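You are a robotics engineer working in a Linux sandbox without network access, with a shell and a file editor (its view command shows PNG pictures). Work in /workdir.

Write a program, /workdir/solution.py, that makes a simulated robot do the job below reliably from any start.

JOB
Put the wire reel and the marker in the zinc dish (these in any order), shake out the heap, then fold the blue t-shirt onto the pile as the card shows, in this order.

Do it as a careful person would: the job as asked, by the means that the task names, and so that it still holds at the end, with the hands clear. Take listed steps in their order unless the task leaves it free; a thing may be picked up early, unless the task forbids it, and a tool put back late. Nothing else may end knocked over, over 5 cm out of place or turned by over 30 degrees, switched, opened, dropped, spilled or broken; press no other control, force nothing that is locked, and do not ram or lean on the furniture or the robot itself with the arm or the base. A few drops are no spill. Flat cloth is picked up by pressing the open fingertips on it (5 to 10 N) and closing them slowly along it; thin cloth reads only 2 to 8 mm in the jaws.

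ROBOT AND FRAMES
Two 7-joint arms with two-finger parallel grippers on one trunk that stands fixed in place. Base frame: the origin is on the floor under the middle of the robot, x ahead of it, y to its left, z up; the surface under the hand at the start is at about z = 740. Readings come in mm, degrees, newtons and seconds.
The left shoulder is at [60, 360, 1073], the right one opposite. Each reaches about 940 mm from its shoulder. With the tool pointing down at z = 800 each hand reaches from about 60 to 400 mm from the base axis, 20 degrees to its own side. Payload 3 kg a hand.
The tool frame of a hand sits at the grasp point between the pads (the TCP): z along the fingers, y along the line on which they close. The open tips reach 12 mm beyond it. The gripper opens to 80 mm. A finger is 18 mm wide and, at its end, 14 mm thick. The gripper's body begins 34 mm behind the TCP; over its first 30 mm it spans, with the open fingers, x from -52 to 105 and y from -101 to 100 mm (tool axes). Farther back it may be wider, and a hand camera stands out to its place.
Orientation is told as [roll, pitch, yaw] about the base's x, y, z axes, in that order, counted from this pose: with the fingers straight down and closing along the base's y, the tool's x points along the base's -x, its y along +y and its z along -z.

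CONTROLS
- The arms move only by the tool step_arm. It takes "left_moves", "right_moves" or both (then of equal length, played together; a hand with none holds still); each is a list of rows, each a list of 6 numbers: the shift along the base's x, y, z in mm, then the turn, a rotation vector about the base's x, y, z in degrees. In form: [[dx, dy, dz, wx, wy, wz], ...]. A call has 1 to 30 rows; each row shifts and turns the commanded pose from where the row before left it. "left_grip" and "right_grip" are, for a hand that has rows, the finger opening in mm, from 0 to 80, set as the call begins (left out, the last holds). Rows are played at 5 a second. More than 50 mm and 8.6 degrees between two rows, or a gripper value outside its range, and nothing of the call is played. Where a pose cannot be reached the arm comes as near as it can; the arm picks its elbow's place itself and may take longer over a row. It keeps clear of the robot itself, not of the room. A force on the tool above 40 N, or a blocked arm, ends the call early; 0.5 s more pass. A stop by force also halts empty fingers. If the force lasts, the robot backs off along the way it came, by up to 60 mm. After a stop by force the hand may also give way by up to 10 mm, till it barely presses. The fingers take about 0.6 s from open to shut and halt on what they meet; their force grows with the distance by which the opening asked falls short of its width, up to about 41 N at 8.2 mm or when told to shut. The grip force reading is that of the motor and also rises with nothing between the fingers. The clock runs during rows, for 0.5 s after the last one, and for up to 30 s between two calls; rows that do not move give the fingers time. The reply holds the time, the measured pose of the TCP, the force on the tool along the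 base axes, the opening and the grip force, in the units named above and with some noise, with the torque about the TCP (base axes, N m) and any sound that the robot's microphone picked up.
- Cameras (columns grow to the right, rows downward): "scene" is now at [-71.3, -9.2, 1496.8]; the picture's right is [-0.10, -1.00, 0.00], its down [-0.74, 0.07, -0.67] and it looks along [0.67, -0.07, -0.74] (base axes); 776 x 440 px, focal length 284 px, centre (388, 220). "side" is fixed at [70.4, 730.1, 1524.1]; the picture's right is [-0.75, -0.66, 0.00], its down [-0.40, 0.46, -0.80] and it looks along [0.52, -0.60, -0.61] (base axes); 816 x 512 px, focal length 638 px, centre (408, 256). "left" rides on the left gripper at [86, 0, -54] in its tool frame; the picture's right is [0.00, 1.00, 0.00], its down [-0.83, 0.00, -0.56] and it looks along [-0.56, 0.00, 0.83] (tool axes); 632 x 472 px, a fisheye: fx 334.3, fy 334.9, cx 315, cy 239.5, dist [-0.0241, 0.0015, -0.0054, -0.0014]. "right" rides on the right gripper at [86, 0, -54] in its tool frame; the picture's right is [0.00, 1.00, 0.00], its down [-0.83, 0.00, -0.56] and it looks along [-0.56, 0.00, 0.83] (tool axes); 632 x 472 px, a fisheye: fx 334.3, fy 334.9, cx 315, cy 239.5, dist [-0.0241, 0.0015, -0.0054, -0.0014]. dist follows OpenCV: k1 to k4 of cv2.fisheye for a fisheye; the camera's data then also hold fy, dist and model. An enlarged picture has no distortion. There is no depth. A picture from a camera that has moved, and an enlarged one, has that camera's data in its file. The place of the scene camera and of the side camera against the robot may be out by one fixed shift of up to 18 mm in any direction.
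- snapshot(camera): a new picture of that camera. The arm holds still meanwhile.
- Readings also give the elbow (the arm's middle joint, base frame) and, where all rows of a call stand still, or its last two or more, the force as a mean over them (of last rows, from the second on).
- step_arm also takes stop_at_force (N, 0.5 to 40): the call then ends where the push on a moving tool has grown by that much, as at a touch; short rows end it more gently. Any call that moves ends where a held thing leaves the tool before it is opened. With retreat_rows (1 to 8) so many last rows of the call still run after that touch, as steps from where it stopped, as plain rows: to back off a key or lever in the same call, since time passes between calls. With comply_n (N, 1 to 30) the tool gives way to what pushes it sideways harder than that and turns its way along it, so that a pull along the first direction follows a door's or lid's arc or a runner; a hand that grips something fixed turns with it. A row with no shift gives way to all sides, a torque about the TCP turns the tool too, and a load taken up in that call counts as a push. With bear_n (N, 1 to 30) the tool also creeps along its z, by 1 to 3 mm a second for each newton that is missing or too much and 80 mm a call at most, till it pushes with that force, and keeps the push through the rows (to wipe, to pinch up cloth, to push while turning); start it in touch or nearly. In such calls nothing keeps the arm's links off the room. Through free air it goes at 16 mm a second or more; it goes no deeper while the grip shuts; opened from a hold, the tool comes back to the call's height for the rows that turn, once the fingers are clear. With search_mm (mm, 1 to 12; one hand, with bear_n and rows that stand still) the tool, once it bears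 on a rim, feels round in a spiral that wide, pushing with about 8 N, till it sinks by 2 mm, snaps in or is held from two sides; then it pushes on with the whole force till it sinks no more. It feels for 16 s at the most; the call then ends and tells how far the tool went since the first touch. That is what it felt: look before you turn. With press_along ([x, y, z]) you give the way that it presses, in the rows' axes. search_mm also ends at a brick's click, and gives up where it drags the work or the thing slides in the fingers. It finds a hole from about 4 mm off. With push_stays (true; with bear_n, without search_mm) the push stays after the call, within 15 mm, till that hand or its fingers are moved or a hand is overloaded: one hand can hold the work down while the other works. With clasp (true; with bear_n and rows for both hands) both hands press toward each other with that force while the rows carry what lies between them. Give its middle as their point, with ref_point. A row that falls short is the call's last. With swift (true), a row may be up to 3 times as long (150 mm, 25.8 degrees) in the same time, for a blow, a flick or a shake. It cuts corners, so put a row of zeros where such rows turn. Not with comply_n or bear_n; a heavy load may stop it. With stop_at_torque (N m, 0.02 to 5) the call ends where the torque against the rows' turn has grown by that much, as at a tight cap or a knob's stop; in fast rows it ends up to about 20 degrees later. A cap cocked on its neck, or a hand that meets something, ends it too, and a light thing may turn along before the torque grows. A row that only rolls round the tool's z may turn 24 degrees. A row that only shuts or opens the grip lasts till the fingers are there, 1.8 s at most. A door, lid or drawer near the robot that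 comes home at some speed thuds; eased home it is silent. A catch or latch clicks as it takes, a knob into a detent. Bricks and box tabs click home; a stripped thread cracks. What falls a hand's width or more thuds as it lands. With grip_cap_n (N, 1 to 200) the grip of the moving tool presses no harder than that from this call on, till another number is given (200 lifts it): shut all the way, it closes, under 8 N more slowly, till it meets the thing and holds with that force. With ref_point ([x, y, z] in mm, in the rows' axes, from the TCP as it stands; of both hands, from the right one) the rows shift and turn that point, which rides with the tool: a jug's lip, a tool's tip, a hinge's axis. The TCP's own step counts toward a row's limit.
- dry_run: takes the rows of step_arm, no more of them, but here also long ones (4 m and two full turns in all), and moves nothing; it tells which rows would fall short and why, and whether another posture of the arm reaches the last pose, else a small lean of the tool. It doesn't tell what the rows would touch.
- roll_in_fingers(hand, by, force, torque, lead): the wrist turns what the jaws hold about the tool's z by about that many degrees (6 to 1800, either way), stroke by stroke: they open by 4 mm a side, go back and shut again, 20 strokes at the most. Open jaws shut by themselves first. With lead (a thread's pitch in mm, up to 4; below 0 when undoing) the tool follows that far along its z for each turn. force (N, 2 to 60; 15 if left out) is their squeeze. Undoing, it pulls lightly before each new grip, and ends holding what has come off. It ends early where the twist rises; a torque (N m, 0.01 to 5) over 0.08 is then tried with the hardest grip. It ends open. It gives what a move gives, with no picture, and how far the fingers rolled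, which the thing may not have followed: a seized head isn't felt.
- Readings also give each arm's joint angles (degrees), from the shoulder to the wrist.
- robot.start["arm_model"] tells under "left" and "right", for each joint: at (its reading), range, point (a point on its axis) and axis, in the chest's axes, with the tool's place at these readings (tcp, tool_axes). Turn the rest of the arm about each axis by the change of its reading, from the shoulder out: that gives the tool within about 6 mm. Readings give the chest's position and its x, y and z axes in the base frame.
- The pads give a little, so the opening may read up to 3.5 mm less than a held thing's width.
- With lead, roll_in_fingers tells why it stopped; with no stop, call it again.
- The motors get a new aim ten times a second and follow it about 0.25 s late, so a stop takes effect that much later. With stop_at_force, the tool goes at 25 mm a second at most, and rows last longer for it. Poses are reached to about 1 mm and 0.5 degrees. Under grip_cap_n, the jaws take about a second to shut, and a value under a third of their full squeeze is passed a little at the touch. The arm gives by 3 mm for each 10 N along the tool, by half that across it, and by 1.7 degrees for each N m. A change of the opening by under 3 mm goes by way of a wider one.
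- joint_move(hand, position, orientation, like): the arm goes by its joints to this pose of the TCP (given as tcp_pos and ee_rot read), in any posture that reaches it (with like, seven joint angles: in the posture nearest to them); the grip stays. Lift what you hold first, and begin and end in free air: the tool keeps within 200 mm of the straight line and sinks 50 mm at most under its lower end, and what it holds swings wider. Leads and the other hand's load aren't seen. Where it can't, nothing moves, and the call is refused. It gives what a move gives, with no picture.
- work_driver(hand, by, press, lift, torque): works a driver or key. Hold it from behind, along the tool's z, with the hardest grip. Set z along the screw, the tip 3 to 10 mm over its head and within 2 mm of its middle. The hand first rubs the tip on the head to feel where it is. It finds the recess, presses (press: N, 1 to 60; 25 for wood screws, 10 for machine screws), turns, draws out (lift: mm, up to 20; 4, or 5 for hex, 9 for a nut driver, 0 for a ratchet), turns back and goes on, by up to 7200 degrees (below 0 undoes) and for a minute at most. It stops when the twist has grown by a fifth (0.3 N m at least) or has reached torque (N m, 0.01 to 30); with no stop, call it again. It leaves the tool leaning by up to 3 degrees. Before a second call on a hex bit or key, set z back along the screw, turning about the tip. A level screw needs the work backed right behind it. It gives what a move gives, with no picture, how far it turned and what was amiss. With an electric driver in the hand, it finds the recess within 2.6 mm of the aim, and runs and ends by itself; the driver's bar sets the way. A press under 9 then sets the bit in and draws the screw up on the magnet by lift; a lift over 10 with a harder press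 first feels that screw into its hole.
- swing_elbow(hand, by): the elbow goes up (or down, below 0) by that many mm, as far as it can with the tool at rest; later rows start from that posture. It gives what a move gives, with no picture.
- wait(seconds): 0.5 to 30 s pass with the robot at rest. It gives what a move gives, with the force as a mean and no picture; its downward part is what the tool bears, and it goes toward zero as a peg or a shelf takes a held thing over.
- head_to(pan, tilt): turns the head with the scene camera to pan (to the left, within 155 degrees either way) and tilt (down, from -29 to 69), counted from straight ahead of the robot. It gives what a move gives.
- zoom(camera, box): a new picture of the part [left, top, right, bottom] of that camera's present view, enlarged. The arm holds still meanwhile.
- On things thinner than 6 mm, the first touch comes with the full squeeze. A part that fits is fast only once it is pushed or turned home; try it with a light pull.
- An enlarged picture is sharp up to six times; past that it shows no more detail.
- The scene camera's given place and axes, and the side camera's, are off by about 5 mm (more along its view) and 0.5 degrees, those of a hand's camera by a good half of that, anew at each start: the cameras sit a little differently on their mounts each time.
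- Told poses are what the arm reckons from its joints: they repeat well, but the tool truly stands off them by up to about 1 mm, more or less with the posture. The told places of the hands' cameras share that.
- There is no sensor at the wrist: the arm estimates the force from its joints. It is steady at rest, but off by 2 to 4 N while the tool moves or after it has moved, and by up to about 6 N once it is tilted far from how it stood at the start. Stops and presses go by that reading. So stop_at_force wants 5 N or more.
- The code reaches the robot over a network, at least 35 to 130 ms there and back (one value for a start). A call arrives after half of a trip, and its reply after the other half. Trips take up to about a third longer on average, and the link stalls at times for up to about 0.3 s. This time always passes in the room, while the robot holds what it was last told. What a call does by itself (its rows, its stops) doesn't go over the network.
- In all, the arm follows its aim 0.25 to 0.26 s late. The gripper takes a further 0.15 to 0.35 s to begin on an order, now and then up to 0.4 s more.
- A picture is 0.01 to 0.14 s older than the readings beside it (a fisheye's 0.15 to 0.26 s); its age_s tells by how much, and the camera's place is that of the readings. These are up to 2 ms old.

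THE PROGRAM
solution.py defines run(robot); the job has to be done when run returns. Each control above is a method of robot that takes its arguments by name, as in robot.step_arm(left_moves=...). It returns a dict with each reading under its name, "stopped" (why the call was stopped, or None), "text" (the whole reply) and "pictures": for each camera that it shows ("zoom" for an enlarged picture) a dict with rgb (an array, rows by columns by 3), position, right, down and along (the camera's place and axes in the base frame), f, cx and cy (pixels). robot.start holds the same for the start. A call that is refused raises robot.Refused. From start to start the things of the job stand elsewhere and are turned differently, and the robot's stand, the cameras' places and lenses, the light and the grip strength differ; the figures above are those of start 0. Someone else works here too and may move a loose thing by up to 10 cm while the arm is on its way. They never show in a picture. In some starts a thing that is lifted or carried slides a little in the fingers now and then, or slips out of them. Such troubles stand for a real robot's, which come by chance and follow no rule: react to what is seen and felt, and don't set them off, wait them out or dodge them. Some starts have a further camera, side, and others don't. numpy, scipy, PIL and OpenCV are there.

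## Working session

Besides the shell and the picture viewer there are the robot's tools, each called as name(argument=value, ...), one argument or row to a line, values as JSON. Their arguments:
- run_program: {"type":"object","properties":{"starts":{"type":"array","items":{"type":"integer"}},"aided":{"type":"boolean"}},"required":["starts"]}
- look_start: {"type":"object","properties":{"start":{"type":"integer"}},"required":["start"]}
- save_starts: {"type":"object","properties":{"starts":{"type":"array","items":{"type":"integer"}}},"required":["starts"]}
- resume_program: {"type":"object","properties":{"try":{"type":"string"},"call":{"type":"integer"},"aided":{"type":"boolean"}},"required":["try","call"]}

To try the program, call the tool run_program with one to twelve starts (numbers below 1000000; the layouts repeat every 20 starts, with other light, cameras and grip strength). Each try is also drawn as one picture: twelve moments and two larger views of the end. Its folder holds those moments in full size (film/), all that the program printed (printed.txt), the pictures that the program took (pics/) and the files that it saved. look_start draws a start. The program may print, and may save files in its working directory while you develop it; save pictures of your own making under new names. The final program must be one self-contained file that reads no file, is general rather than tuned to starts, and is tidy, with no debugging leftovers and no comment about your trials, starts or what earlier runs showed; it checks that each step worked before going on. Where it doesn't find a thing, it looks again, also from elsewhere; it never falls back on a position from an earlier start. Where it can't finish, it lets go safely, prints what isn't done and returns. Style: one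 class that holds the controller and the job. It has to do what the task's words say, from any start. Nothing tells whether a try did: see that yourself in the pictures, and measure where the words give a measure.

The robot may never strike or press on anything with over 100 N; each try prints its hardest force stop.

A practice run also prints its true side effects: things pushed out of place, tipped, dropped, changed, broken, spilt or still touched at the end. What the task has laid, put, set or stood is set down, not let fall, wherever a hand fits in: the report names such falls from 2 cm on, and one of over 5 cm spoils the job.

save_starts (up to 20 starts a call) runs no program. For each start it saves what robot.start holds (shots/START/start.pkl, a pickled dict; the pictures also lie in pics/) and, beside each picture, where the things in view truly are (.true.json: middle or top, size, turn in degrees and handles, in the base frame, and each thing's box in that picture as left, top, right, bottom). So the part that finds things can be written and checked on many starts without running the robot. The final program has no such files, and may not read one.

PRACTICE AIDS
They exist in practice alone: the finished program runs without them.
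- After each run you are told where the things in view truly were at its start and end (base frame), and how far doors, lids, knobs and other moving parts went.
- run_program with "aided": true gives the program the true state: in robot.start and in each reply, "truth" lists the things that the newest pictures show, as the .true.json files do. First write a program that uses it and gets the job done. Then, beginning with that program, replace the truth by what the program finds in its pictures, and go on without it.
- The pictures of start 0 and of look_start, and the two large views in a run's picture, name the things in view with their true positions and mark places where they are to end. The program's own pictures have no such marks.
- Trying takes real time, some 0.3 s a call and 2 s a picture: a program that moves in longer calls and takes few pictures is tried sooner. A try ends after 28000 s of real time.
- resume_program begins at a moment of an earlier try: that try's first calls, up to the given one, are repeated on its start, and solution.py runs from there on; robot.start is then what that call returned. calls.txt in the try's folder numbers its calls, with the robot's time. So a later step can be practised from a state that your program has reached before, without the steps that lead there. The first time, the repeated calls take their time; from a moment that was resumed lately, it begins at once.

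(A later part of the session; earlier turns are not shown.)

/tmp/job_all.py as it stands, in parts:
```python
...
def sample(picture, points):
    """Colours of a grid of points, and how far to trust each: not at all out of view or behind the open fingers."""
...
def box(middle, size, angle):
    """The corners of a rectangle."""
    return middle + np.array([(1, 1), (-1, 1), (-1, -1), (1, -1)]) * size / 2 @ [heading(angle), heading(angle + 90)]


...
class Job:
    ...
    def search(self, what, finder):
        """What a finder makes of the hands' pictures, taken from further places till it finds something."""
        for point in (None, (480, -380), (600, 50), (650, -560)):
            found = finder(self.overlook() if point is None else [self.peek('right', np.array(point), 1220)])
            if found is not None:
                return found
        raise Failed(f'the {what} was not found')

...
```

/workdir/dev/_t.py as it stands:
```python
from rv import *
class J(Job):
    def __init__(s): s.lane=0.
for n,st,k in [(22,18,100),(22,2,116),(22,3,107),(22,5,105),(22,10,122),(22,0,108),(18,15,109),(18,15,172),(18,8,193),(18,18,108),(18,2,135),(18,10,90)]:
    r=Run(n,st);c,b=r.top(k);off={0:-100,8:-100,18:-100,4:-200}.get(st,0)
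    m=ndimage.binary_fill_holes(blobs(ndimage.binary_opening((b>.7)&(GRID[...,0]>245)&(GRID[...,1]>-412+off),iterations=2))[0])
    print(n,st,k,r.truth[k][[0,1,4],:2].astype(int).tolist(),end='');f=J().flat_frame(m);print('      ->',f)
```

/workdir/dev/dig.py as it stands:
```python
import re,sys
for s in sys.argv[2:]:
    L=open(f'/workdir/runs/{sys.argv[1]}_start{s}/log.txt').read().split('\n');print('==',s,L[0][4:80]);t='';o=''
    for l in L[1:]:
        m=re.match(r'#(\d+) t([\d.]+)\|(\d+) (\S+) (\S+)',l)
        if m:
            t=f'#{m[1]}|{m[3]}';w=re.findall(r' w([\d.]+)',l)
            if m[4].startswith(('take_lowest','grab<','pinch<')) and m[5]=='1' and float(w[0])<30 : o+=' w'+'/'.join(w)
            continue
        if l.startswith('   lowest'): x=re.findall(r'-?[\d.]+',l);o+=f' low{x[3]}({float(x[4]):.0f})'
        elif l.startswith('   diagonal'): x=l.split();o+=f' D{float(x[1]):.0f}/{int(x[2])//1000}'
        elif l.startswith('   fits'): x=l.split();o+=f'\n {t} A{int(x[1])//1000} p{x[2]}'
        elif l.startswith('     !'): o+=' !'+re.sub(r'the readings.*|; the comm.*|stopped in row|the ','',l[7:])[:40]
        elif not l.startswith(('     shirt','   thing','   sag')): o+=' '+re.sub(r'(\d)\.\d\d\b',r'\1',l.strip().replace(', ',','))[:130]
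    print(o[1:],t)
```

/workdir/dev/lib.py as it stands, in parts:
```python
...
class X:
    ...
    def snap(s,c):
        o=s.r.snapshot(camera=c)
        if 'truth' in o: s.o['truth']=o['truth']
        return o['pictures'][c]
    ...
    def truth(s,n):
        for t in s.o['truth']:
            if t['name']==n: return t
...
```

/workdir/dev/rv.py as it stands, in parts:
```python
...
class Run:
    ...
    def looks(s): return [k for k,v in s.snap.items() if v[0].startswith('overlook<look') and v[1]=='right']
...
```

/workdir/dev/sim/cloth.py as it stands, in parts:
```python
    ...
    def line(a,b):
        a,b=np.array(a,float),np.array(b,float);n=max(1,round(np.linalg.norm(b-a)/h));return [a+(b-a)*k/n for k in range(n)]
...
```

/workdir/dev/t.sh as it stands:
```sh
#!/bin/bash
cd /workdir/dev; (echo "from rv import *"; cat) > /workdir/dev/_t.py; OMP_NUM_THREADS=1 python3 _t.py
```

View /workdir/runs/023_start18/film.png

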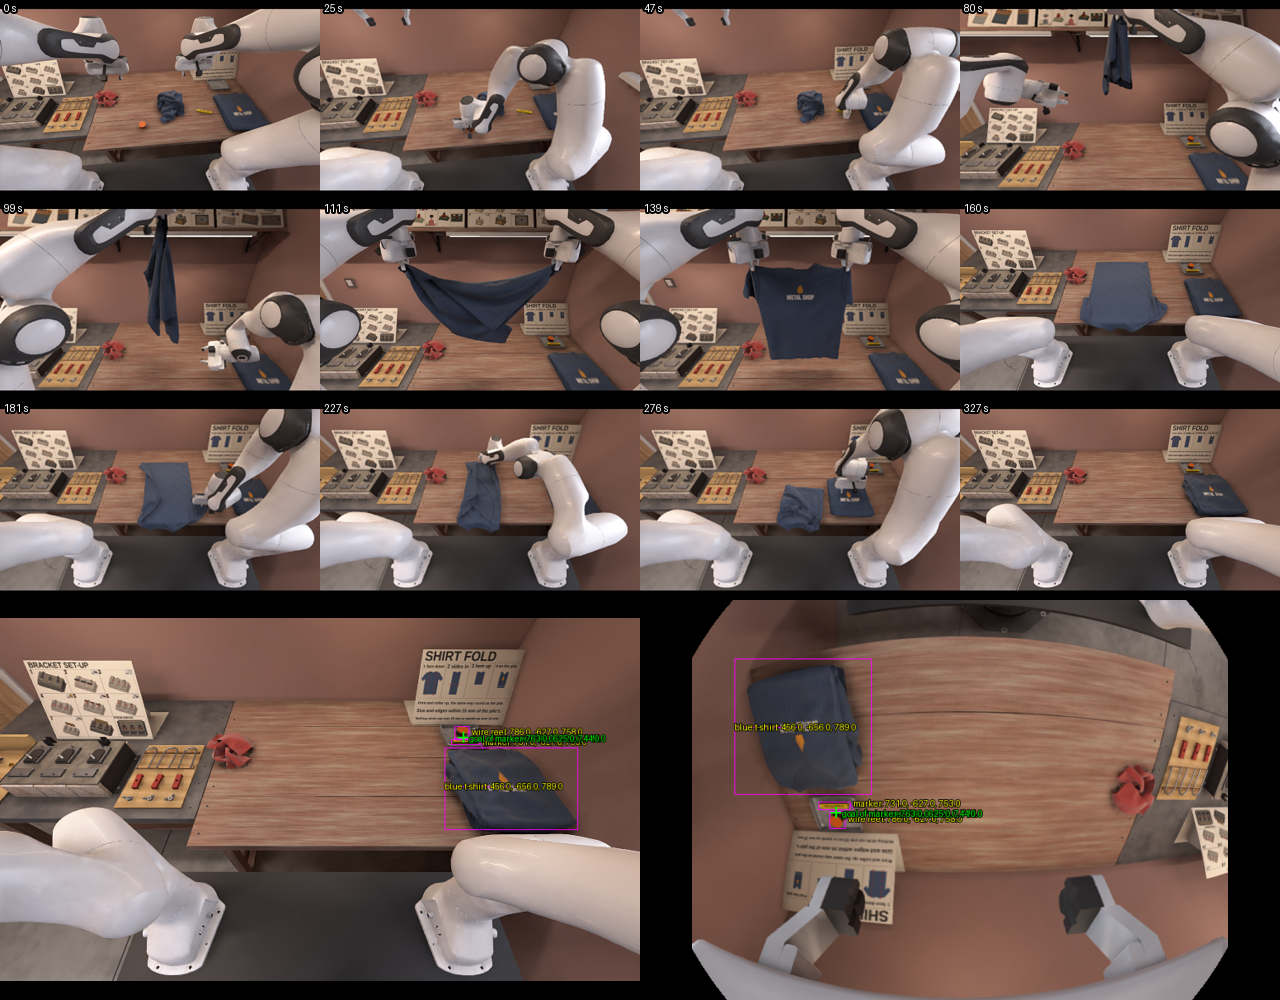

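```bash
cd /workdir/dev; sed -i "s/('     shirt','   thing','   sag')/('     shirt','   thing','   sag','      edges')/" dig.py; python3 dig.py 023 0 8 2 3 15 10 1 4 | cut -c1-1500; ./t.sh <<'E'
for st in (18,7,5,17,0,8,2,1):
    r=Run(23,st);print(st,[(k,v[0],v[1]) for k,v in r.snap.items() if k>r.looks()[2] and not v[0].startswith(('seen','take','overlook','front'))], r.looks())
E
```

```text
== 0 28 (215, 25, 20) (90, 20, 36, (0, 275, 305)) 0 20 40 (10, 50)
! 8 (right hand): force on tool changed b ! 8 (right hand): force on tool changed b
 #50|168 A33 p0 collar [542,-248,97] 14.129 low1236(2) w6.5 low1004(2) w2.6 D609/75 low943(1) w4.4 D675/186
 #105|2763 A204 p0 collar [559,262,230] 1.1895663 grab left [715,-110] w3.6 low870(1) w2.3 D740/190
 #131|3622 A217 p662 collar [633,215,220] 1.0080198 w4.7/2.9
 #146|4338 A285 p0 flat [181,1,-1] [442,450,456] 1.0 -1 -1 7 FLAT [181,1,-1] scale [224,-221] [239,-212] sleeve left 204 302 w2.6 excess 93 45 [134,303] excess 75 45 [89,302] excess 48 45 [44,302] excess 23 39 [-1,302] sleeve right -228 277 w3.9 excess 77 45 [-110,277] excess 43 45 [-65,277] excess 11 18 [-20,276] excess -0 -1 [-1,276] corner right [-218,624] [-228,658] w3.9 strip [100,128,134,142,142,136,90,98,100,104,106,106,104,108,110] [-134,-130,-132,-132,-134,-136,-138,-140,-142,-140,-136,-134,-13 hem [102,668] [-124,678] w2.6/2.6 pile [468,-678] [341,271] 0 pile [465,-677] [340,272] 0 ! 4 (right hand): force on tool passed it ! 5 (right hand): force on tool passed it ! 1 (right hand): force on tool passed it pile [468,-370] [339,271] 1 packet [108,341] [-120,342] [112,128,134,136,142,142,142,128,104,30] [-130,-136,-138,-140,-142,-144,-146,-146,-150,0] w2.1/5.2 w1.8 w8.1 near 309.5 341 !left hand out of reach, approached as fa #254 t391.6|6193  8  l:448,-39,880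 F1,-1,-1 w79.6 r[0,-40,-90] q[41,16,3,132,87,27,-125] #255 t0.0|6195  snapshot left pile [470,-379] [342,314] 2 pile [462,-684] [336,295] -4  #266|6357
== 8 22 (215, 25, 10) (0, 24, 36, (0, 150, 290)) 1 20 40 (10, 50)
! 7 (right hand): force on tool changed b ! 8 (right hand): force on tool changed b
 #39|131 A35 p0 collar [544,-251,97] 13.915736 low1222(1) w4.6 low957(0) w2.5 D663/128
 #77|1819 A145 p0 collar [292,-10,-7] 9.389187 grab left [624,48] w3.6 low878(2) w2.9 D741/206
 #102|2699 A228 p727 collar [636,214,224] 3.2481403 w4.1/3.9
 #117|3381 A292 p0 flat [178,-2,-1] [458,460,462] 1.0 -0 -0 4 FLAT [178,-2,-1] scale [230,-230] [234,-238] sleeve left 275 164 w8.4 excess 3 5 [62,164] sleeve right -245 180 w3.9 excess 21 37 [-94,179] excess -6 -10 [-56,179] corner left [185,654] [229,651] w2.2 corner right [-237,608] [-228,670] w4.8 strip [140,142,148,150,154,156,160,160,162,160,156,154,152,152,148] [-132,-128,-108,-110,-114,-118,-120,-120,-120,-122,-124,-122,- hem [130,670] [-96,680] w6.9/3.9 pile [467,-681] [339,269] 0.6 pile [466,-680] [338,268] 0 ! 5 (right hand): force on tool passed it pile [466,-374] [337,265] 1 packet [140,350] [-116,331] [152,158,164,168,168,168,168,166,164,158] [-132,-130,-132,-136,-138,-140,-142,-142,-132,0] w7.6/4.3 near 307.7 340 #210 t337.8|5680  8  l:446,-44,880 F2,-1,3 w79.7 r[0,-40,-90] q[56,16,-12,132,89,30,-125] #211 t0.0|5682  snapshot left pile [475,-382] [362,327] -5 pile [476,-692] [364,313] -2  #222|5885
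== 2 28 (215, 25, 10) (90, 20, 36, (0, 210, 255)) 0 8 25 (28, 40)
! 8 (right hand): force on tool changed b ! 8 (right hand): force on tool changed b
 #39|131 A38 p0 collar [500,57,275] 12.162824 low1278(1) w1.4 low1278(0) w2.2 low898(0) w3.8 D715/195
 #85|2183 A213 p0 collar [651,202,218] 1.2578852 grab right [725,-194] w4.2 low864(0) w1.2 low865(0) w2.4 D726/201
 #120|3229 A214 p0 collar [605,-213,142] 1.0596901 grab right [687,182] w4.0 low864(0) w2.4 D746/224
 #146|3948 A229 p616 collar [607,-242,138] 1.2418766 w4.0/3.8
 #161|4558 A294 p0 flat [168,12,0] [452,456,460] 1.0 0 0.9 6 FLAT [168,12,0] scale [228,-228] [237,-229] sleeve left 256 234 w3.2 excess 46 45 [83,234] excess 14 24 [38,234] excess -6 -10 [14,233] sleeve right -296 213 w3.8 excess 18 31.6 [-41,213] excess 0 1 [-10,212] corner left [161,677] [231,667] w6.0 corner right [-194,642] [-228,660] w4.8 strip [138,132,126,126,128,132,136,140,140,140,134,132,124,120,112] [-138,-140,-142,-138,-140,-140,-140,-140,-138,-136,-130,-126,- hem [115,670] [-111,674] w1.8/3.4 pile [458,-574] [338,269] 1 pile [457,-573] [337,268] 1 ! 4 (right hand): force on tool passed it ! 4 (right hand): force on tool passed it ! 3 (right hand): force on tool passed it pile [459,-366] [337,267] 2.1 packet [112,337] [-119,324] [132,128,128,132,136,138,138,138,138,0] [-138,-138,-140,-142,-144,-144,-144,-146,-140,0] w4.4/3.6 near 305 330 #259 t420.2|6217  8  l:439,-36,880 F-1,0,1 w80.0 r[0,-40,-90] q[93,23,-50,134,97,42,-125] #260 t0.0|6219  snapshot left pile [471,-381] [360,348] -2 pile [470,-573] [365,319] 0.0  #270|6367
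== 3 22 (206, 25, 10) (90, 12, 32, (0.3, 110, 290)) 1 8 25 (28, 40)
! 8 (right hand): force on tool changed b ! 8 (right hand): force on tool changed b
 #39|120 A37 p0 collar [498,54,275] 12.269369 low1278(0) w2.5 low871(0) w2.7 D752/190
 #78|1903 A203 p0 collar [611,220,222] 1.2641505 grab left [713,-170] w3.5 low862(0) w2.9 D752/200
 #103|2742 A232 p701 collar [609,254,224] 1.1411844 w2.3/3.5
 #119|3401 A294 p0 flat [199,-2,-2] [444,452,456] 1.0 -1 -0 6 FLAT [199,-2,-2] scale [226,-222] [216,-244] sleeve left 282 155 w4.4 excess nan 30.6 [56,156] excess nan 0.0 [26,155] sleeve right -251 183 w4.8 excess 33 45 [-88,183] excess 14 24 [-43,182] excess 5 10 [-19,183] excess 1 3 [-9,183] corner left [171,666] [227,658] w4.8 corner right [-224,655] [-228,658] ! 3 (right hand): force on tool passed it w0.0 ! 3 (right hand): force on tool passed it w0.0 ! 3 (right hand): force on tool passed it w0.0 FAILED the shirt could not be pinched up for a fold
 #182|4476 A195 p0 collar [885,-62,182] 9.139768 grab right [852,-247] ! 3 (right hand): force on tool passed it w0.0 ! 3 (right hand): force on tool passed it w0.0 ! 3 (right hand): force on tool passed it w0.0 FAILED the shirt could not be picked up
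 #197|4608 A195 p0 collar [883,-62,181] 9.176311 grab right [846,-248] ! 3 (right hand): force on tool passed it w0.0 ! 3 (right hand): force on tool passed it w0.0 ! 3 (right hand): force on tool passed it w3.8 low903(2) w2.7 D715/193
 #227|5571 A189 p21 collar [543,235,228] 2.0560355 grab left [689,-131] TIMEOUT  #230|5605
== 15 28 (215, 25, 0) (0, 24, 36, (0, 150, 290)) 0 8 25 (10, 50)
! 8 (right hand): force on tool changed b ! 8 (right hand): force on tool changed b
 #50|163 A33 p0 collar [533,-153,96] 14.18238 low1226(1) w3.7 low956(0) w4.2 D660/121
 #85|1730 A127 p0 collar [442,-250,124] 8.938156 grab left [606,54] w2.9 low885(0) w4.0 D733/191
 #110|2536 A213 p557 collar [637,202,221] 1.811614 w3.9/3.8
 #125|3104 A285 p0 flat [167,8,-4] [456,460,462] 0 -0 -0 4 collar [848,-113,170] 10.44508 grab left [380,317] w3.8 low910(1) w1.4 low909(0) w2.0 D688/188
 #159|4157 A95 p0 collar [467,-152,180] 1.9550725 grab right [462,-228] w3.3 low890(1) w2.7 D720/151
 #184|4933 A146 p0 collar [547,-191,150] 7.907372 grab right [533,-230] w3.9 low877(1) w4.3 D734/199 TIMEOUT  #203|5637
== 10 22 (225, 25, 10) (90, 20, 36, (0, 210, 255)) 1 20 25 (10, 50)
! 8 (right hand): force on tool changed b ! 8 (right hand): force on tool changed b
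 #39|125 A40 p0 collar [503,56,-83] 12.004443 low1254(1) w0.0 low1254(1) w1.9 low1252(2) w3.7 low930(1) w2.6 D692/188
 #94|2455 A205 p623 collar [568,272,231] 1.5078288 w4.4/4.1
 #110|3169 A294 p0 flat [169,-32,7] [472,476,478] 1.0 -0.0 -1 4 collar [687,-233,103] 10.329053 grab left [286,290] w4.1 low905(1) w3.0 D719/189
 #135|4058 A193 p69 collar [577,243,224] 2.0337136 w3.0/3.0
 #150|4487 A285 p0 flat [179,-8,1] [464,468,470] 0.0 -0 -0 4 collar [256,121,-4] 8.738828 grab left [337,277] w3.7 low942(1) w3.0 D687/186
 #175|5419 A175 p18 collar [545,256,228] 4.6286683 grab left [604,200] w4.4 TIMEOUT  #180|5702
== 1 28 (215, 25, 20) (90, 12, 32, (0.3, 110, 290)) 0 20 25 (28, 40)
! 8 (right hand): force on tool changed b ! 8 (right hand): force on tool changed b
 #51|155 A34 p0 collar [533,-152,97] 14.226657 low1225(0) w3.5 low966(2) w3.5 D648/125
 #89|1972 A138 p0 collar [466,-241,127] 9.308527 grab left [615,56] w3.2 low873(2) w3.5 D746/210
 #113|2793 A216 p660 collar [631,203,222] 2.70049 w3.8/3.8
 #129|3455 A285 p0 flat [159,-1,0] [454,458,460] 1.0 -1 -0 4 FLAT [159,-1,0] scale [230,-230] [244,-224] sleeve left 286 197 w2.2 excess 30 45 [53,197] excess 4 7 [8,197] excess 1 2.7 [1,197] sleeve right -312.4 210 w2.6 excess 40 45 [-27,210] excess 21 37 [18,210] excess 0 0.7 [55,210] corner left [196,656] [229,648] w2.2 corner right [-207,657] [-225,646] w3.5 strip [0,140,140,142,142,142,144,144,144,142,134,132,136,132,128] [0,-124,-130,-136,-144,-150,-154,-158,-160,-156,-154,-148,-140,- hem [113,673] [-113,672] w6.7/2.9 pile [438,-556] [336,267] 0.0 pile [436,-554] [336,267] 0.0 ! 4 (right hand): force on tool passed it ! 4 (right hand): force on tool passed it pile [438,-365] [336,265] 0.0 packet [124,330] [-141,322] [0,142,144,148,148,150,150,150,146,0] [0,-146,-152,-156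,-160,-162,-166,-168,-154,0] w8.0/4.5 near 286 326 !right forearm leant on something, up to  FAILED the shirt slipped out or the hand met something
 #230|5591 A79 p151 collar [674,-17,170] 7.988407 grab left [657,-97] TIMEOUT  #232|5610
== 4 22 (215, 25, 10) (90, 20, 36, (0, 275, 305)) 1 20 25 (28, 40)
! 8 (right hand): force on tool changed b ! 8 (right hand): force on tool changed b
 #40|129 A34 p0 collar [534,-349,97] 13.823853 low1248(2) w6.9 low991(1) w4.0 D630/127
 #75|1972 A113 p0 collar [387,219,245] 8.997496 grab right [554,-205] w3.6 low889(1) w3.0 D726/149
 #99|3134 A139 p0 collar [511,96,220] 7.141143 grab left [571,3] w3.3 low862(2) w3.0 D751/212
 #124|3968 A221 p0 collar [638,149,223] 1.4151206 grab right [745,-234] w2.0 w3.3 low901(0) w2.6 D718/200
 #151|4774 A225 p0 collar [605,-329,138] 1.391121 grab right [715,66] w3.3 low874(1) w3.0 D743/219 TIMEOUT  #170|5610
18 [(167, 'fold_hem', 'scene'), (174, 'peek', 'left'), (177, 'peek<measure_pile', 'right'), (179, 'peek<measure_pile', 'right'), (190, 'peek<measure_pile', 'right'), (196, 'onto_pile', 'scene'), (205, 'peek', 'right'), (207, '', 'left'), (210, 'peek<measure_pile', 'right'), (218, 'peek<measure_pile', 'right')] [49, 87, 102, 106, 122, 138, 151, 161, 172]
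7 [(157, 'lay_by_shoulders<shake_out', 'scene'), (236, 'fold_hem', 'scene'), (243, 'peek', 'left'), (246, 'peek<measure_pile', 'right'), (248, 'peek<measure_pile', 'right'), (256, 'peek<measure_pile', 'right'), (263, 'onto_pile', 'scene'), (272, 'peek', 'right'), (274, '', 'left'), (277, 'peek<measure_pile', 'right'), (283, 'peek<measure_pile', 'right')] [51, 89, 111, 149, 164, 168, 186, 204, 217, 227, 241]
5 [(167, 'fold_hem', 'scene'), (174, 'peek', 'left'), (177, 'peek<measure_pile', 'right'), (179, 'peek<measure_pile', 'right'), (189, 'peek<measure_pile', 'right'), (199, 'onto_pile', 'scene'), (210, 'peek', 'right'), (212, '', 'left'), (215, 'peek<measure_pile', 'right'), (222, 'peek<measure_pile', 'right')] [49, 88, 104, 108, 122, 138, 151, 161, 172]
17 [(111, 'lay_by_shoulders<shake_out', 'scene'), (172, 'fold_hem', 'scene'), (179, 'peek', 'left'), (182, 'peek<measure_pile', 'right'), (184, 'peek<measure_pile', 'right'), (192, 'peek<measure_pile', 'right'), (198, 'onto_pile', 'scene'), (207, 'peek', 'right'), (209, '', 'left'), (212, 'peek<measure_pile', 'right'), (218, 'peek<measure_pile', 'right')] [39, 76, 103, 119, 123, 139, 155, 165, 177]
0 [(139, 'lay_by_shoulders<shake_out', 'scene'), (204, 'fold_hem', 'scene'), (211, 'peek', 'left'), (214, 'peek<measure_pile', 'right'), (216, 'peek<measure_pile', 'right'), (227, 'peek<measure_pile', 'right'), (242, 'onto_pile', 'scene'), (253, 'peek', 'right'), (255, '', 'left'), (258, 'peek<measure_pile', 'right'), (265, 'peek<measure_pile', 'right')] [50, 105, 131, 146, 150, 169, 187, 197, 209]
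8 [(110, 'lay_by_shoulders<shake_out', 'scene'), (173, 'fold_hem', 'scene'), (180, 'peek', 'left'), (183, 'peek<measure_pile', 'right'), (185, 'peek<measure_pile', 'right'), (192, 'peek<measure_pile', 'right'), (199, 'onto_pile', 'scene'), (209, 'peek', 'right'), (211, '', 'left'), (214, 'peek<measure_pile', 'right'), (221, 'peek<measure_pile', 'right')] [39, 77, 102, 117, 121, 133, 147, 157, 167, 178]
2 [(154, 'lay_by_shoulders<shake_out', 'scene'), (221, 'fold_hem', 'scene'), (228, 'peek', 'left'), (231, 'peek<measure_pile', 'right'), (233, 'peek<measure_pile', 'right'), (243, 'peek<measure_pile', 'right'), (249, 'onto_pile', 'scene'), (258, 'peek', 'right'), (260, '', 'left'), (263, 'peek<measure_pile', 'right'), (269, 'peek<measure_pile', 'right')] [39, 85, 120, 146, 161, 165, 181, 195, 205, 215, 226]
1 [(121, 'lay_by_shoulders<shake_out', 'scene'), (192, 'fold_hem', 'scene'), (199, 'peek', 'left'), (202, 'peek<measure_pile', 'right'), (204, 'peek<measure_pile', 'right'), (214, 'peek<measure_pile', 'right'), (220, 'onto_pile', 'scene')] [51, 89, 113, 129, 133, 150, 166, 176, 186, 197, 230]
```

```bash
cd /workdir/dev; ./t.sh <<'E'
for name,sts in (('a',(18,7,5,17)),('b',(0,8,2,1))):
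  ims=[]
  for st in sts:
    r=Run(23,st);L=r.looks()
    if st==1: L=L[:-1]
    i=[k for k,v in r.snap.items() if v[0].startswith('seen')][0]
    ks=[k for k in L if k>i-5]
    ks=[ks[0],ks[1],ks[2],ks[-2],ks[-1]]
    for k in ks: ims.append(r.img(k,(160,900),(-380,380),1.05,745))
  out(ims,5,name)
E
```

```text
(no output)
```

View /workdir/dev/out/a.png

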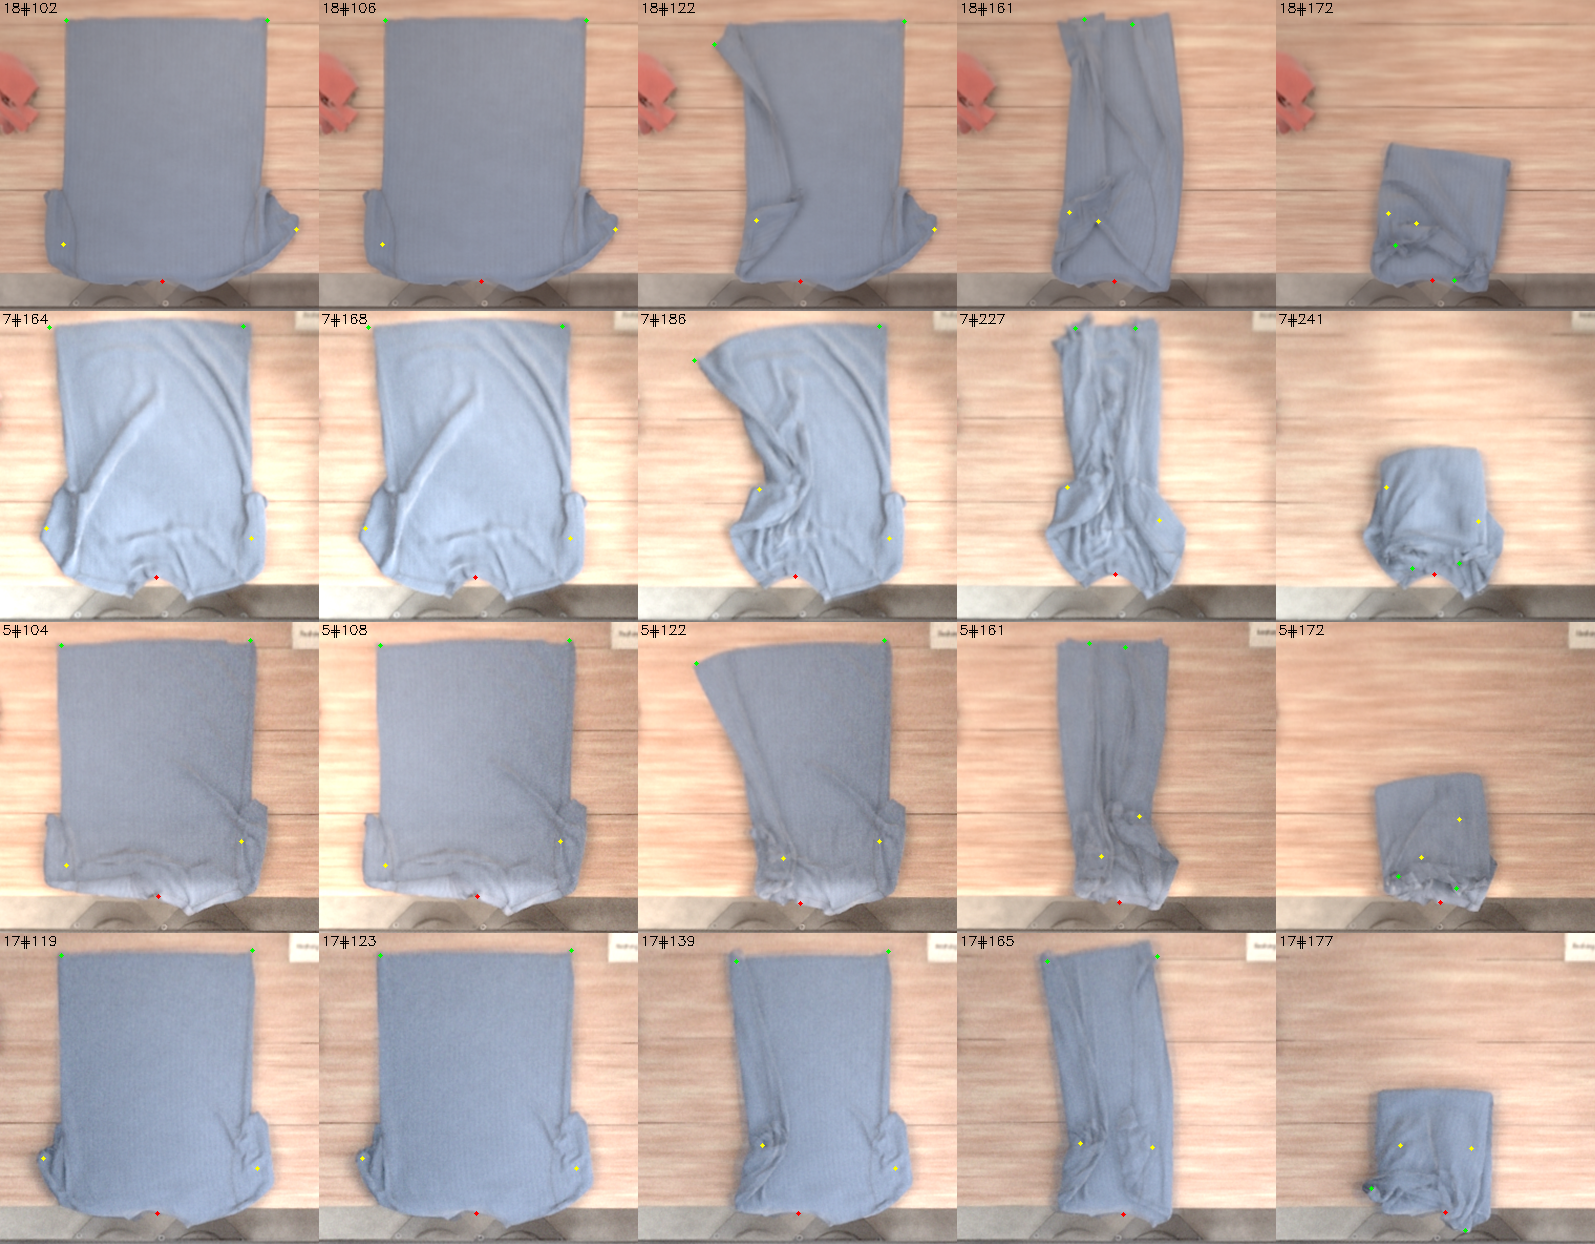

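View /workdir/dev/out/b.png

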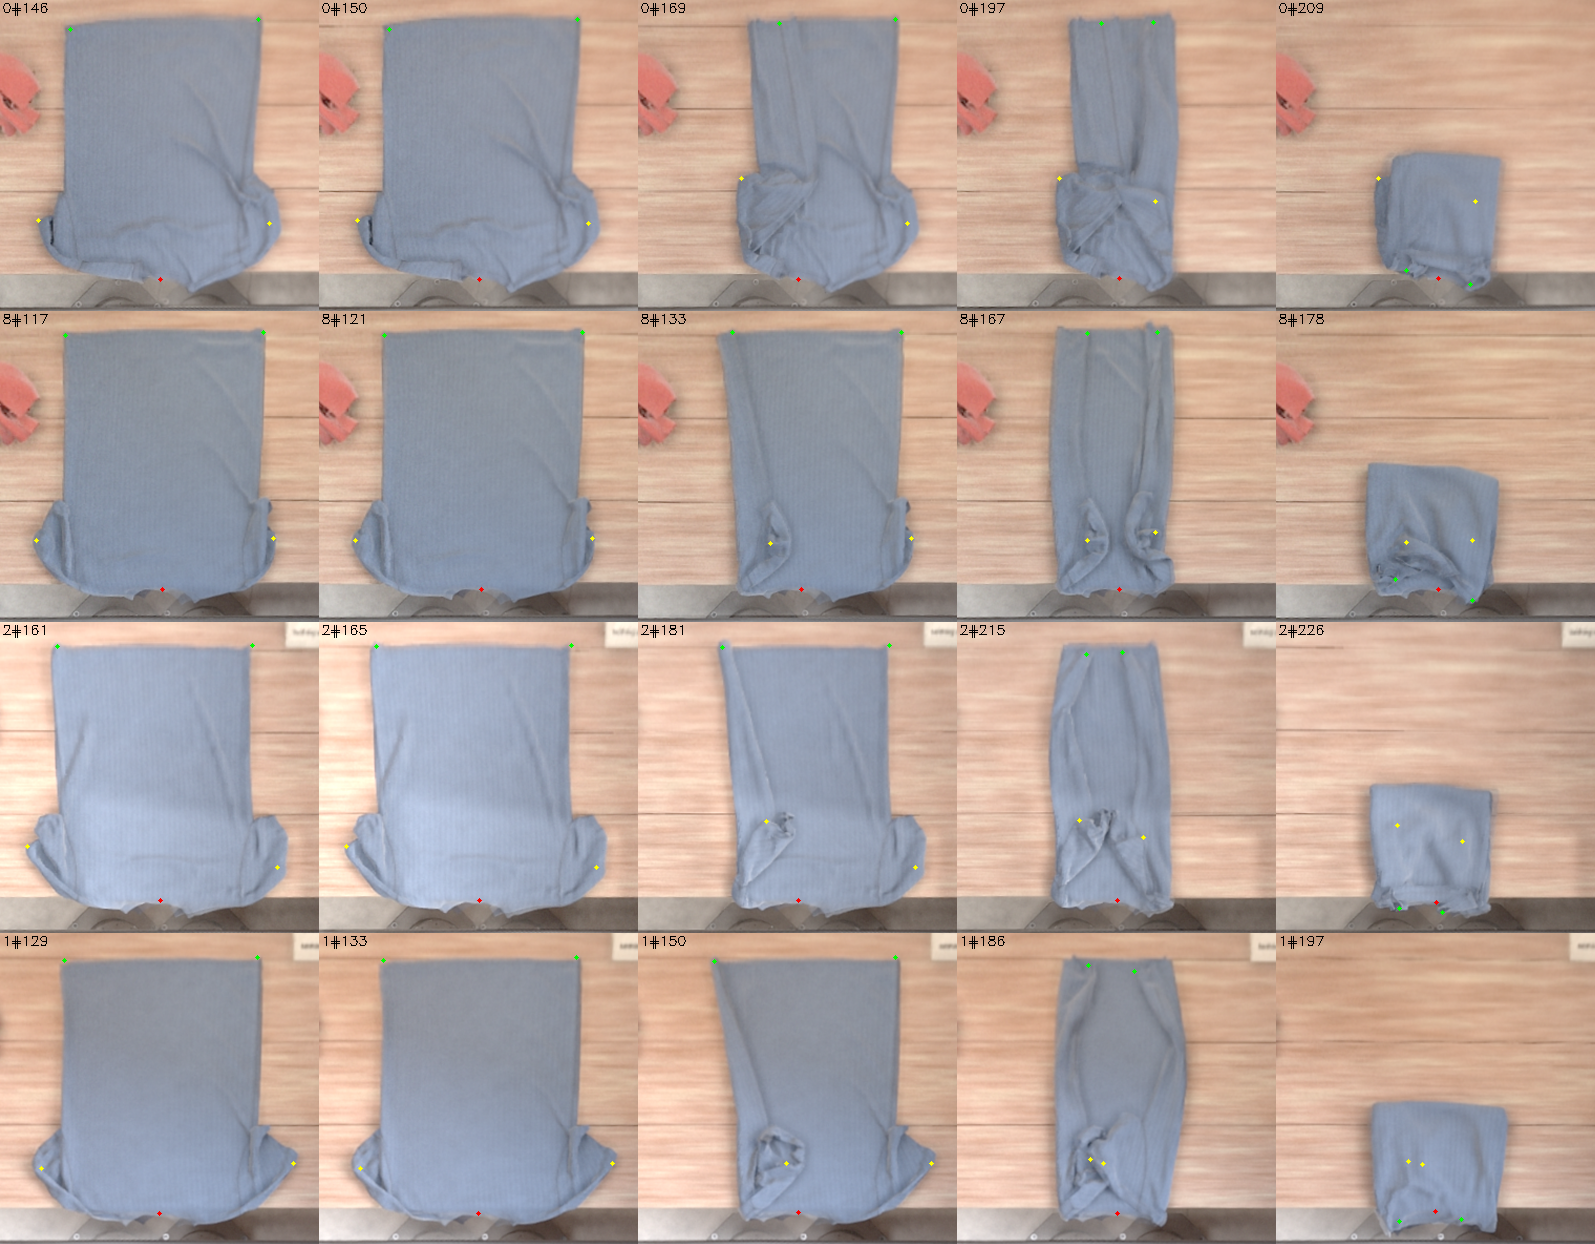

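```bash
cd /workdir/dev; ./t.sh <<'E'
ims=[]
for st in (18,7,5,17,0,8,2):
    r=Run(23,st)
    pk=[k for k,v in r.snap.items() if v[0].startswith('peek')and k>100]
    k0=[k for k,v in r.snap.items() if v[0]=='onto_pile'][0]
    before=max(k for k in pk if k<k0);after=min(k for k in pk if k>k0)
    c=[l for l in r.L if l.startswith('   pile')]
    c=eval(re.search(r'\[.*?\]',c[-3])[0])
    pts=box(np.array(c)+[12,0],np.array([364,278]),0)
    ims.append(r.img(before,(220,720),(c[1]-230,c[1]+230),1.2,776,marks=False,pts=pts))
    ims.append(r.img(after,(220,720),(c[1]-230,c[1]+230),1.2,790,pts=pts))
    for k in (k0,after+2):
        im=cv2.imread(r.snap[k][2]);h,w=im.shape[:2]
        im=im[40:340,230:560] if k==k0 else im[60:300,150:480]
        im=(255*np.clip(im/180.,0,1)**.7).astype(np.uint8)
        ims.append(cv2.resize(im,(int(240*im.shape[1]/im.shape[0]),240)))
out(ims[:16],4,'a');out(ims[16:],4,'b')
E
```

```text
(no output)
```

View /workdir/dev/out/a.png

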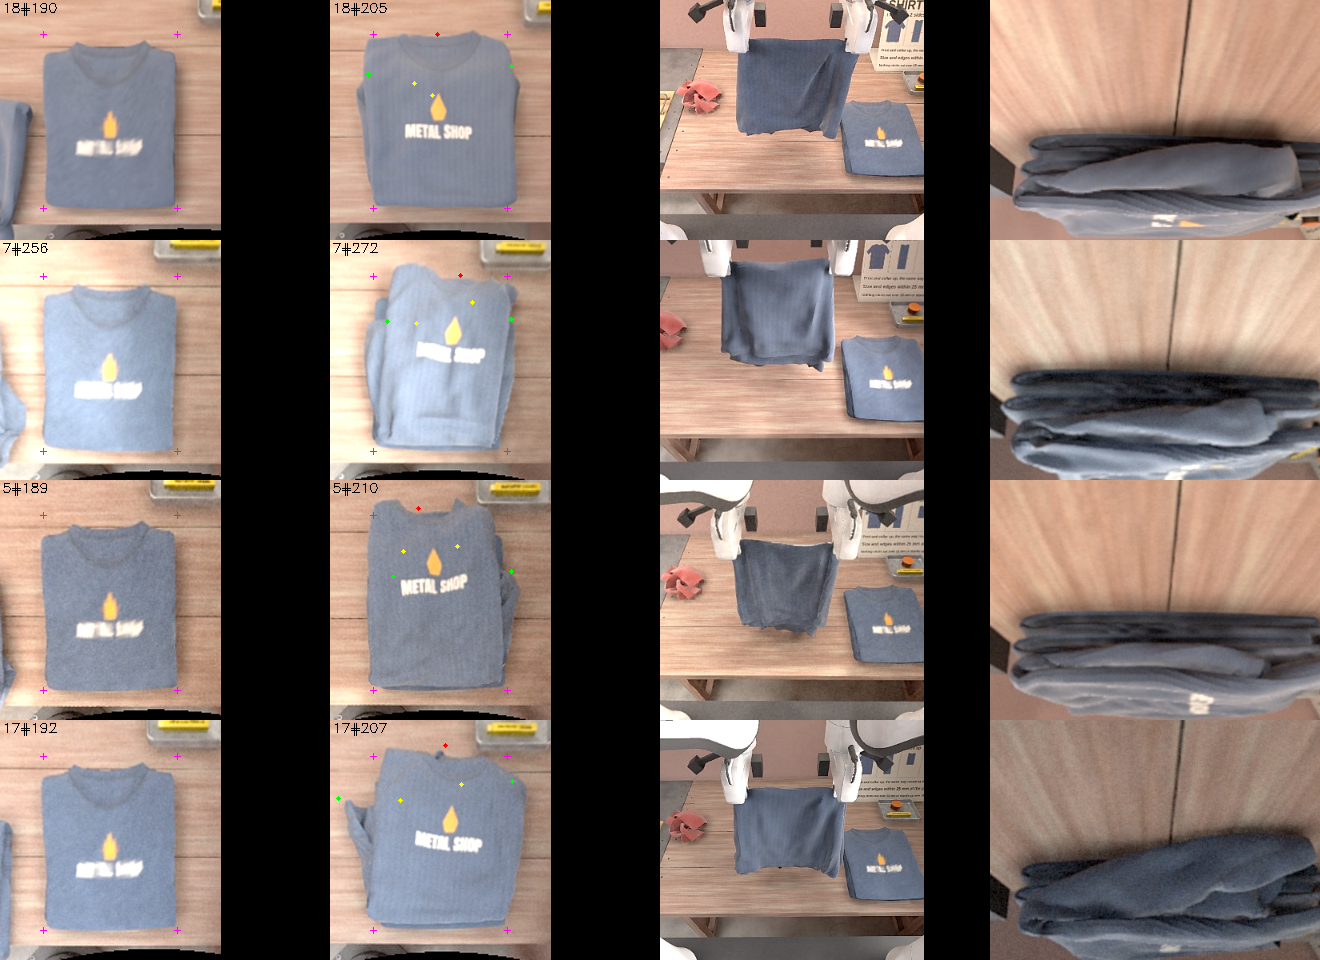

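View /workdir/dev/out/b.png

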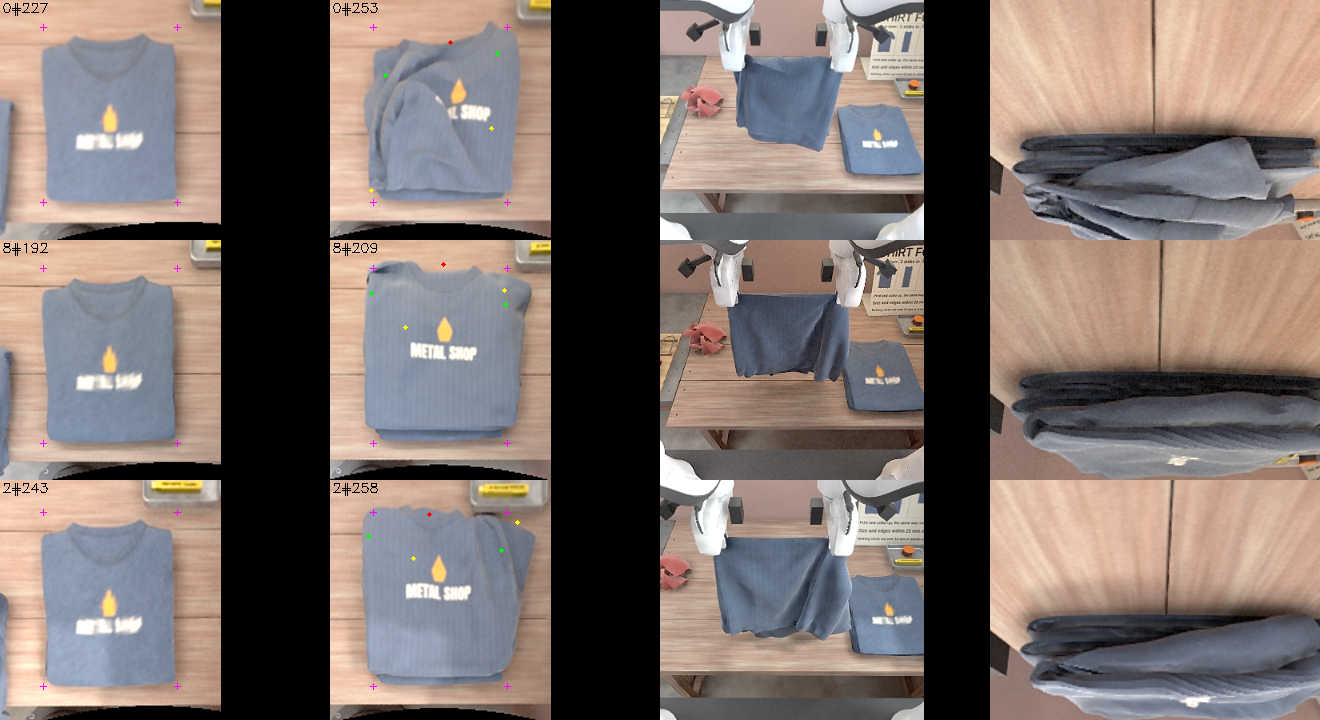

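```bash
cd /workdir/dev; for s in 18 8 2 5 7 17 0 1; do echo == $s; awk '/fold_hem snapshot/{f=1} f' /workdir/runs/023_start$s/log.txt | grep -A1 -E 'onto_pile snapshot|look.* snapshot right| peek snapshot' | grep -E 'shirt' | cut -c1-120; done; awk '/packet/{f=1} f' /workdir/runs/023_start18/log.txt | head -24 | cut -c1-250; ./t.sh <<'E'
ims=[]
for st in (18,8,2,5,7,17,0,1):
    r=Run(23,st)
    k=[k for k,v in r.snap.items() if v[0]=='onto_pile'][0]
    p=ld(r.snap[k][2])
    l=[l for l in r.L if l.startswith('#%d '%(k-1))][0]
    H=np.array([x.split(',') for x in re.findall(r'[lr]:(\S+)',l)],float);m=H.mean(0)
    Y,Z=np.meshgrid(np.arange(220,-220,-1.2),np.arange(60,-420,-1.2))
    pts=np.dstack([0*Y+m[0],m[1]+Y,m[2]+Z]);im=sample(p,pts)[0][:,:,::-1]
    im=np.ascontiguousarray((255*np.clip(im/150.,0,1)**.7).astype(np.uint8))
    for q,col in zip(r.truth[k],[(0,255,0)]*2+[(0,255,255)]*2+[(0,0,255)]): cv2.circle(im,(int((220-q[1]+m[1])/1.2),int((60-q[2]+m[2])/1.2)),3,col,-1)
    for u in (-139,139): cv2.line(im,(int((220+u)/1.2),50),(int((220+u)/1.2),400),(255,0,255),1)
    cv2.putText(im,str(st),(170,20),0,.6,(0,0,0),2);ims.append(im);print(st,(r.truth[k]-m).round().tolist(),np.linalg.norm(H[0]-H[1]))
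out(ims,4)
E
```

```text
== 18
     shirt 411,135,870 407,-146,851 427,10,940 421,58,918 457,-14,808 top 1168 open 0.08
== 8
     shirt 415,149,852 371,-163,838 394,-129,869 403,83,923 451,-5,795 top 1154 open 0.09
== 2
     shirt 355,155,849 302,-115,838 343,-113,806 327,96,909 357,27,764 top 1145 open 0.09
== 5
     shirt 362,116,880 370,-88,882 362,-35,861 405,98,888 416,56,764 top 1162 open 0.09
== 7
     shirt 440,122,887 429,-114,881 428,-55,872 438,111,930 467,-24,816 top 1171 open 0.08
== 17
     shirt 380,153,866 343,-154,829 404,-40,869 379,69,895 439,-19,788 top 1152 open 0.11
== 0
     shirt 394,103,895 384,-99,835 402,-106,1017 416,128,1154 403,-18,832 top 1164 open 0.09
== 1
     shirt 367,148,842 350,-167,824 356,-46,890 356,57,898 416,-9,779 top 1140 open 0.10
   packet [108, 365] [-131, 338] [160, 156, 150, 146, 146, 144, 140, 132, 130, 126] [-126, -132, -138, -144, -150, -152, -156, -156, -166, -42]
#191 t279.9|4149 press<pinch 5  l:538,94,902 F0,-1,0 w50.1 r[0,0,-91] q[35,14,-6,127,2,39,-64] r:510,-144,900 F0,2,-1 w49.8 r[0,0,89] q[67,10,-41,137,11,36,-71]
#192 t281.1|4165 press<pinch 3  l:542,96,767 F1,-1,0 w50.1 r[0,0,-90] q[34,32,-4,126,6,22,-66] r:511,-144,768 F0,2,0 w49.7 r[0,0,89] q[53,30,-23,134,33,21,-88]
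#193 t282.2|4195 press<pinch 3  l:542,96,762 F2,0,3 w50.1 r[0,0,-90] q[34,33,-4,125,6,22,-66] r:511,-143,764 F0,-1,4 w49.7 r[0,0,89] q[53,31,-22,133,34,21,-88]
#194 t284.3|4261 pinch<onto_pile 1  l:542,95,760 F1,0,6 w7.2 r[0,0,-90] q[33,33,-4,125,6,21,-66] r:510,-143,763 F1,0,6 w4.9 r[0,0,90] q[53,31,-22,133,34,21,-88]
#195 t287.3|4346 carry<sweep 8  l:427,98,1163 F2,0,-2 w7.2 r[0,0,-90] q[40,-20,-4,126,-2,74,-53] r:426,-144,1163 F0,2,-2 w4.9 r[0,0,90] q[65,-28,-29,130,-14,76,-47]
#196 t0.0|4348 onto_pile snapshot scene
     shirt 411,135,870 407,-146,851 427,10,940 421,58,918 457,-14,808 top 1168 open 0.08
   near 291.53 351.82
#197 t290.0|4404 carry<sweep 9  l:658,-234,1162 F1,-1,-2 w6.9 r[22,-21,-94] q[45,42,0,53,0,54,-45] r:658,-476,1163 F2,1,-2 w4.9 r[0,0,90] q[47,18,-67,94,17,79,-112]
#198 t293.6|4535 carry<sweep 15  l:320,-234,813 F3,1,1 w7.2 r[0,0,-90] q[63,38,3,104,-3,38,-22] r:320,-476,812 F2,1,-1 w4.7 r[14,-6,89] q[67,-10,-98,165,-22,32,-99]
#199 t294.8|4574 slip_off<lay 1  l:320,-234,811 F1,1,0 w18.1 r[0,0,-90] q[63,38,4,104,-3,38,-22] r:320,-477,811 F1,2,-2 w17.7 r[15,-6,89] q[68,-10,-99,165,-22,32,-98]
#200 t296.8|4610 slip_off<lay 3  l:291,-233,901 F0,-1,-1 w36.1 r[0,0,-90] q[64,27,5,107,-3,46,-19] r:292,-476,901 F0,3,-3 w35.8 r[20,-10,88] q[27,-34,-60,164,-31,63,-92]
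#201 t300.4|4617 rest<overlook 7  l:330,209,1400 F1,0,-1 w79.6 r[0,0,0] q[44,-33,-8,100,-5,113,35] r:330,-210,1400 F1,0,-3 w80.0 r[0,0,0] q[11,-34,10,100,6,113,22]
#202 t0.0|4619 overlook snapshot left
     shirt 565,-205,771 581,-504,778 522,-338,784 547,-301,790 648,-348,781 top 814 open 0.33
#203 t0.0|4621 overlook snapshot right
#204 t301.8|4623 peek 3  r:386,-355,1200 F0,1,-1 w80.0 r[0,0,0] q[7,-42,-4,138,-3,85,4]
#205 t0.0|4625 peek snapshot right
#206 t305.1|4631  8  l:434,-24,881 F3,-1,0 w79.6 r[0,-40,-90] q[101,25,-60,136,98,46,-125]
#207 t0.0|4633  snapshot left
#208 t309.2|4640 rest 7  l:330,209,1400 F2,0,-1 w79.6 r[0,0,0] q[44,-33,-8,100,-5,113,36] r:330,-211,1399 F0,0,-3 w80.0 r[0,0,0] q[10,-34,10,100,6,113,21]
#209 t310.4|4642 peek<measure_pile 3  r:387,-355,1200 F1,1,-2 w80.0 r[0,0,0] q[6,-42,-4,138,-3,85,4]
#210 t0.0|4644 peek<measure_pile snapshot right
18 [[-16.0, 158.0, -293.0], [-20.0, -123.0, -312.0], [0.0, 33.0, -223.0], [-6.0, 81.0, -245.0], [30.0, 9.0, -355.0]] 242.00206610688264
8 [[6.0, 144.0, -300.0], [-38.0, -168.0, -314.0], [-15.0, -134.0, -282.0], [-6.0, 78.0, -228.0], [42.0, -10.0, -356.0]] 257.0097274423674
2 [[-16.0, 144.0, -292.0], [-68.0, -126.0, -302.0], [-28.0, -124.0, -334.0], [-44.0, 84.0, -232.0], [-14.0, 16.0, -376.0]] 233.00429180596652
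5 [[-28.0, 104.0, -270.0], [-20.0, -100.0, -268.0], [-28.0, -47.0, -288.0], [14.0, 86.0, -262.0], [26.0, 44.0, -386.0]] 228.00438592272738
7 [[-6.0, 115.0, -275.0], [-18.0, -121.0, -281.0], [-18.0, -62.0, -290.0], [-8.0, 104.0, -232.0], [20.0, -31.0, -346.0]] 226.01106167619318
17 [[-11.0, 152.0, -283.0], [-48.0, -154.0, -320.0], [13.0, -40.0, -280.0], [-12.0, 68.0, -254.0], [48.0, -20.0, -361.0]] 227.0
0 [[-11.0, 110.0, -258.0], [-21.0, -92.0, -318.0], [-3.0, -98.0, -136.0], [11.0, 136.0, 0.0], [-2.0, -10.0, -322.0]] 229.01091677035836
1 [[10.0, 159.0, -296.0], [-7.0, -156.0, -314.0], [-1.0, -35.0, -248.0], [-1.0, 68.0, -240.0], [59.0, 2.0, -359.0]] 266.00751869073173
```

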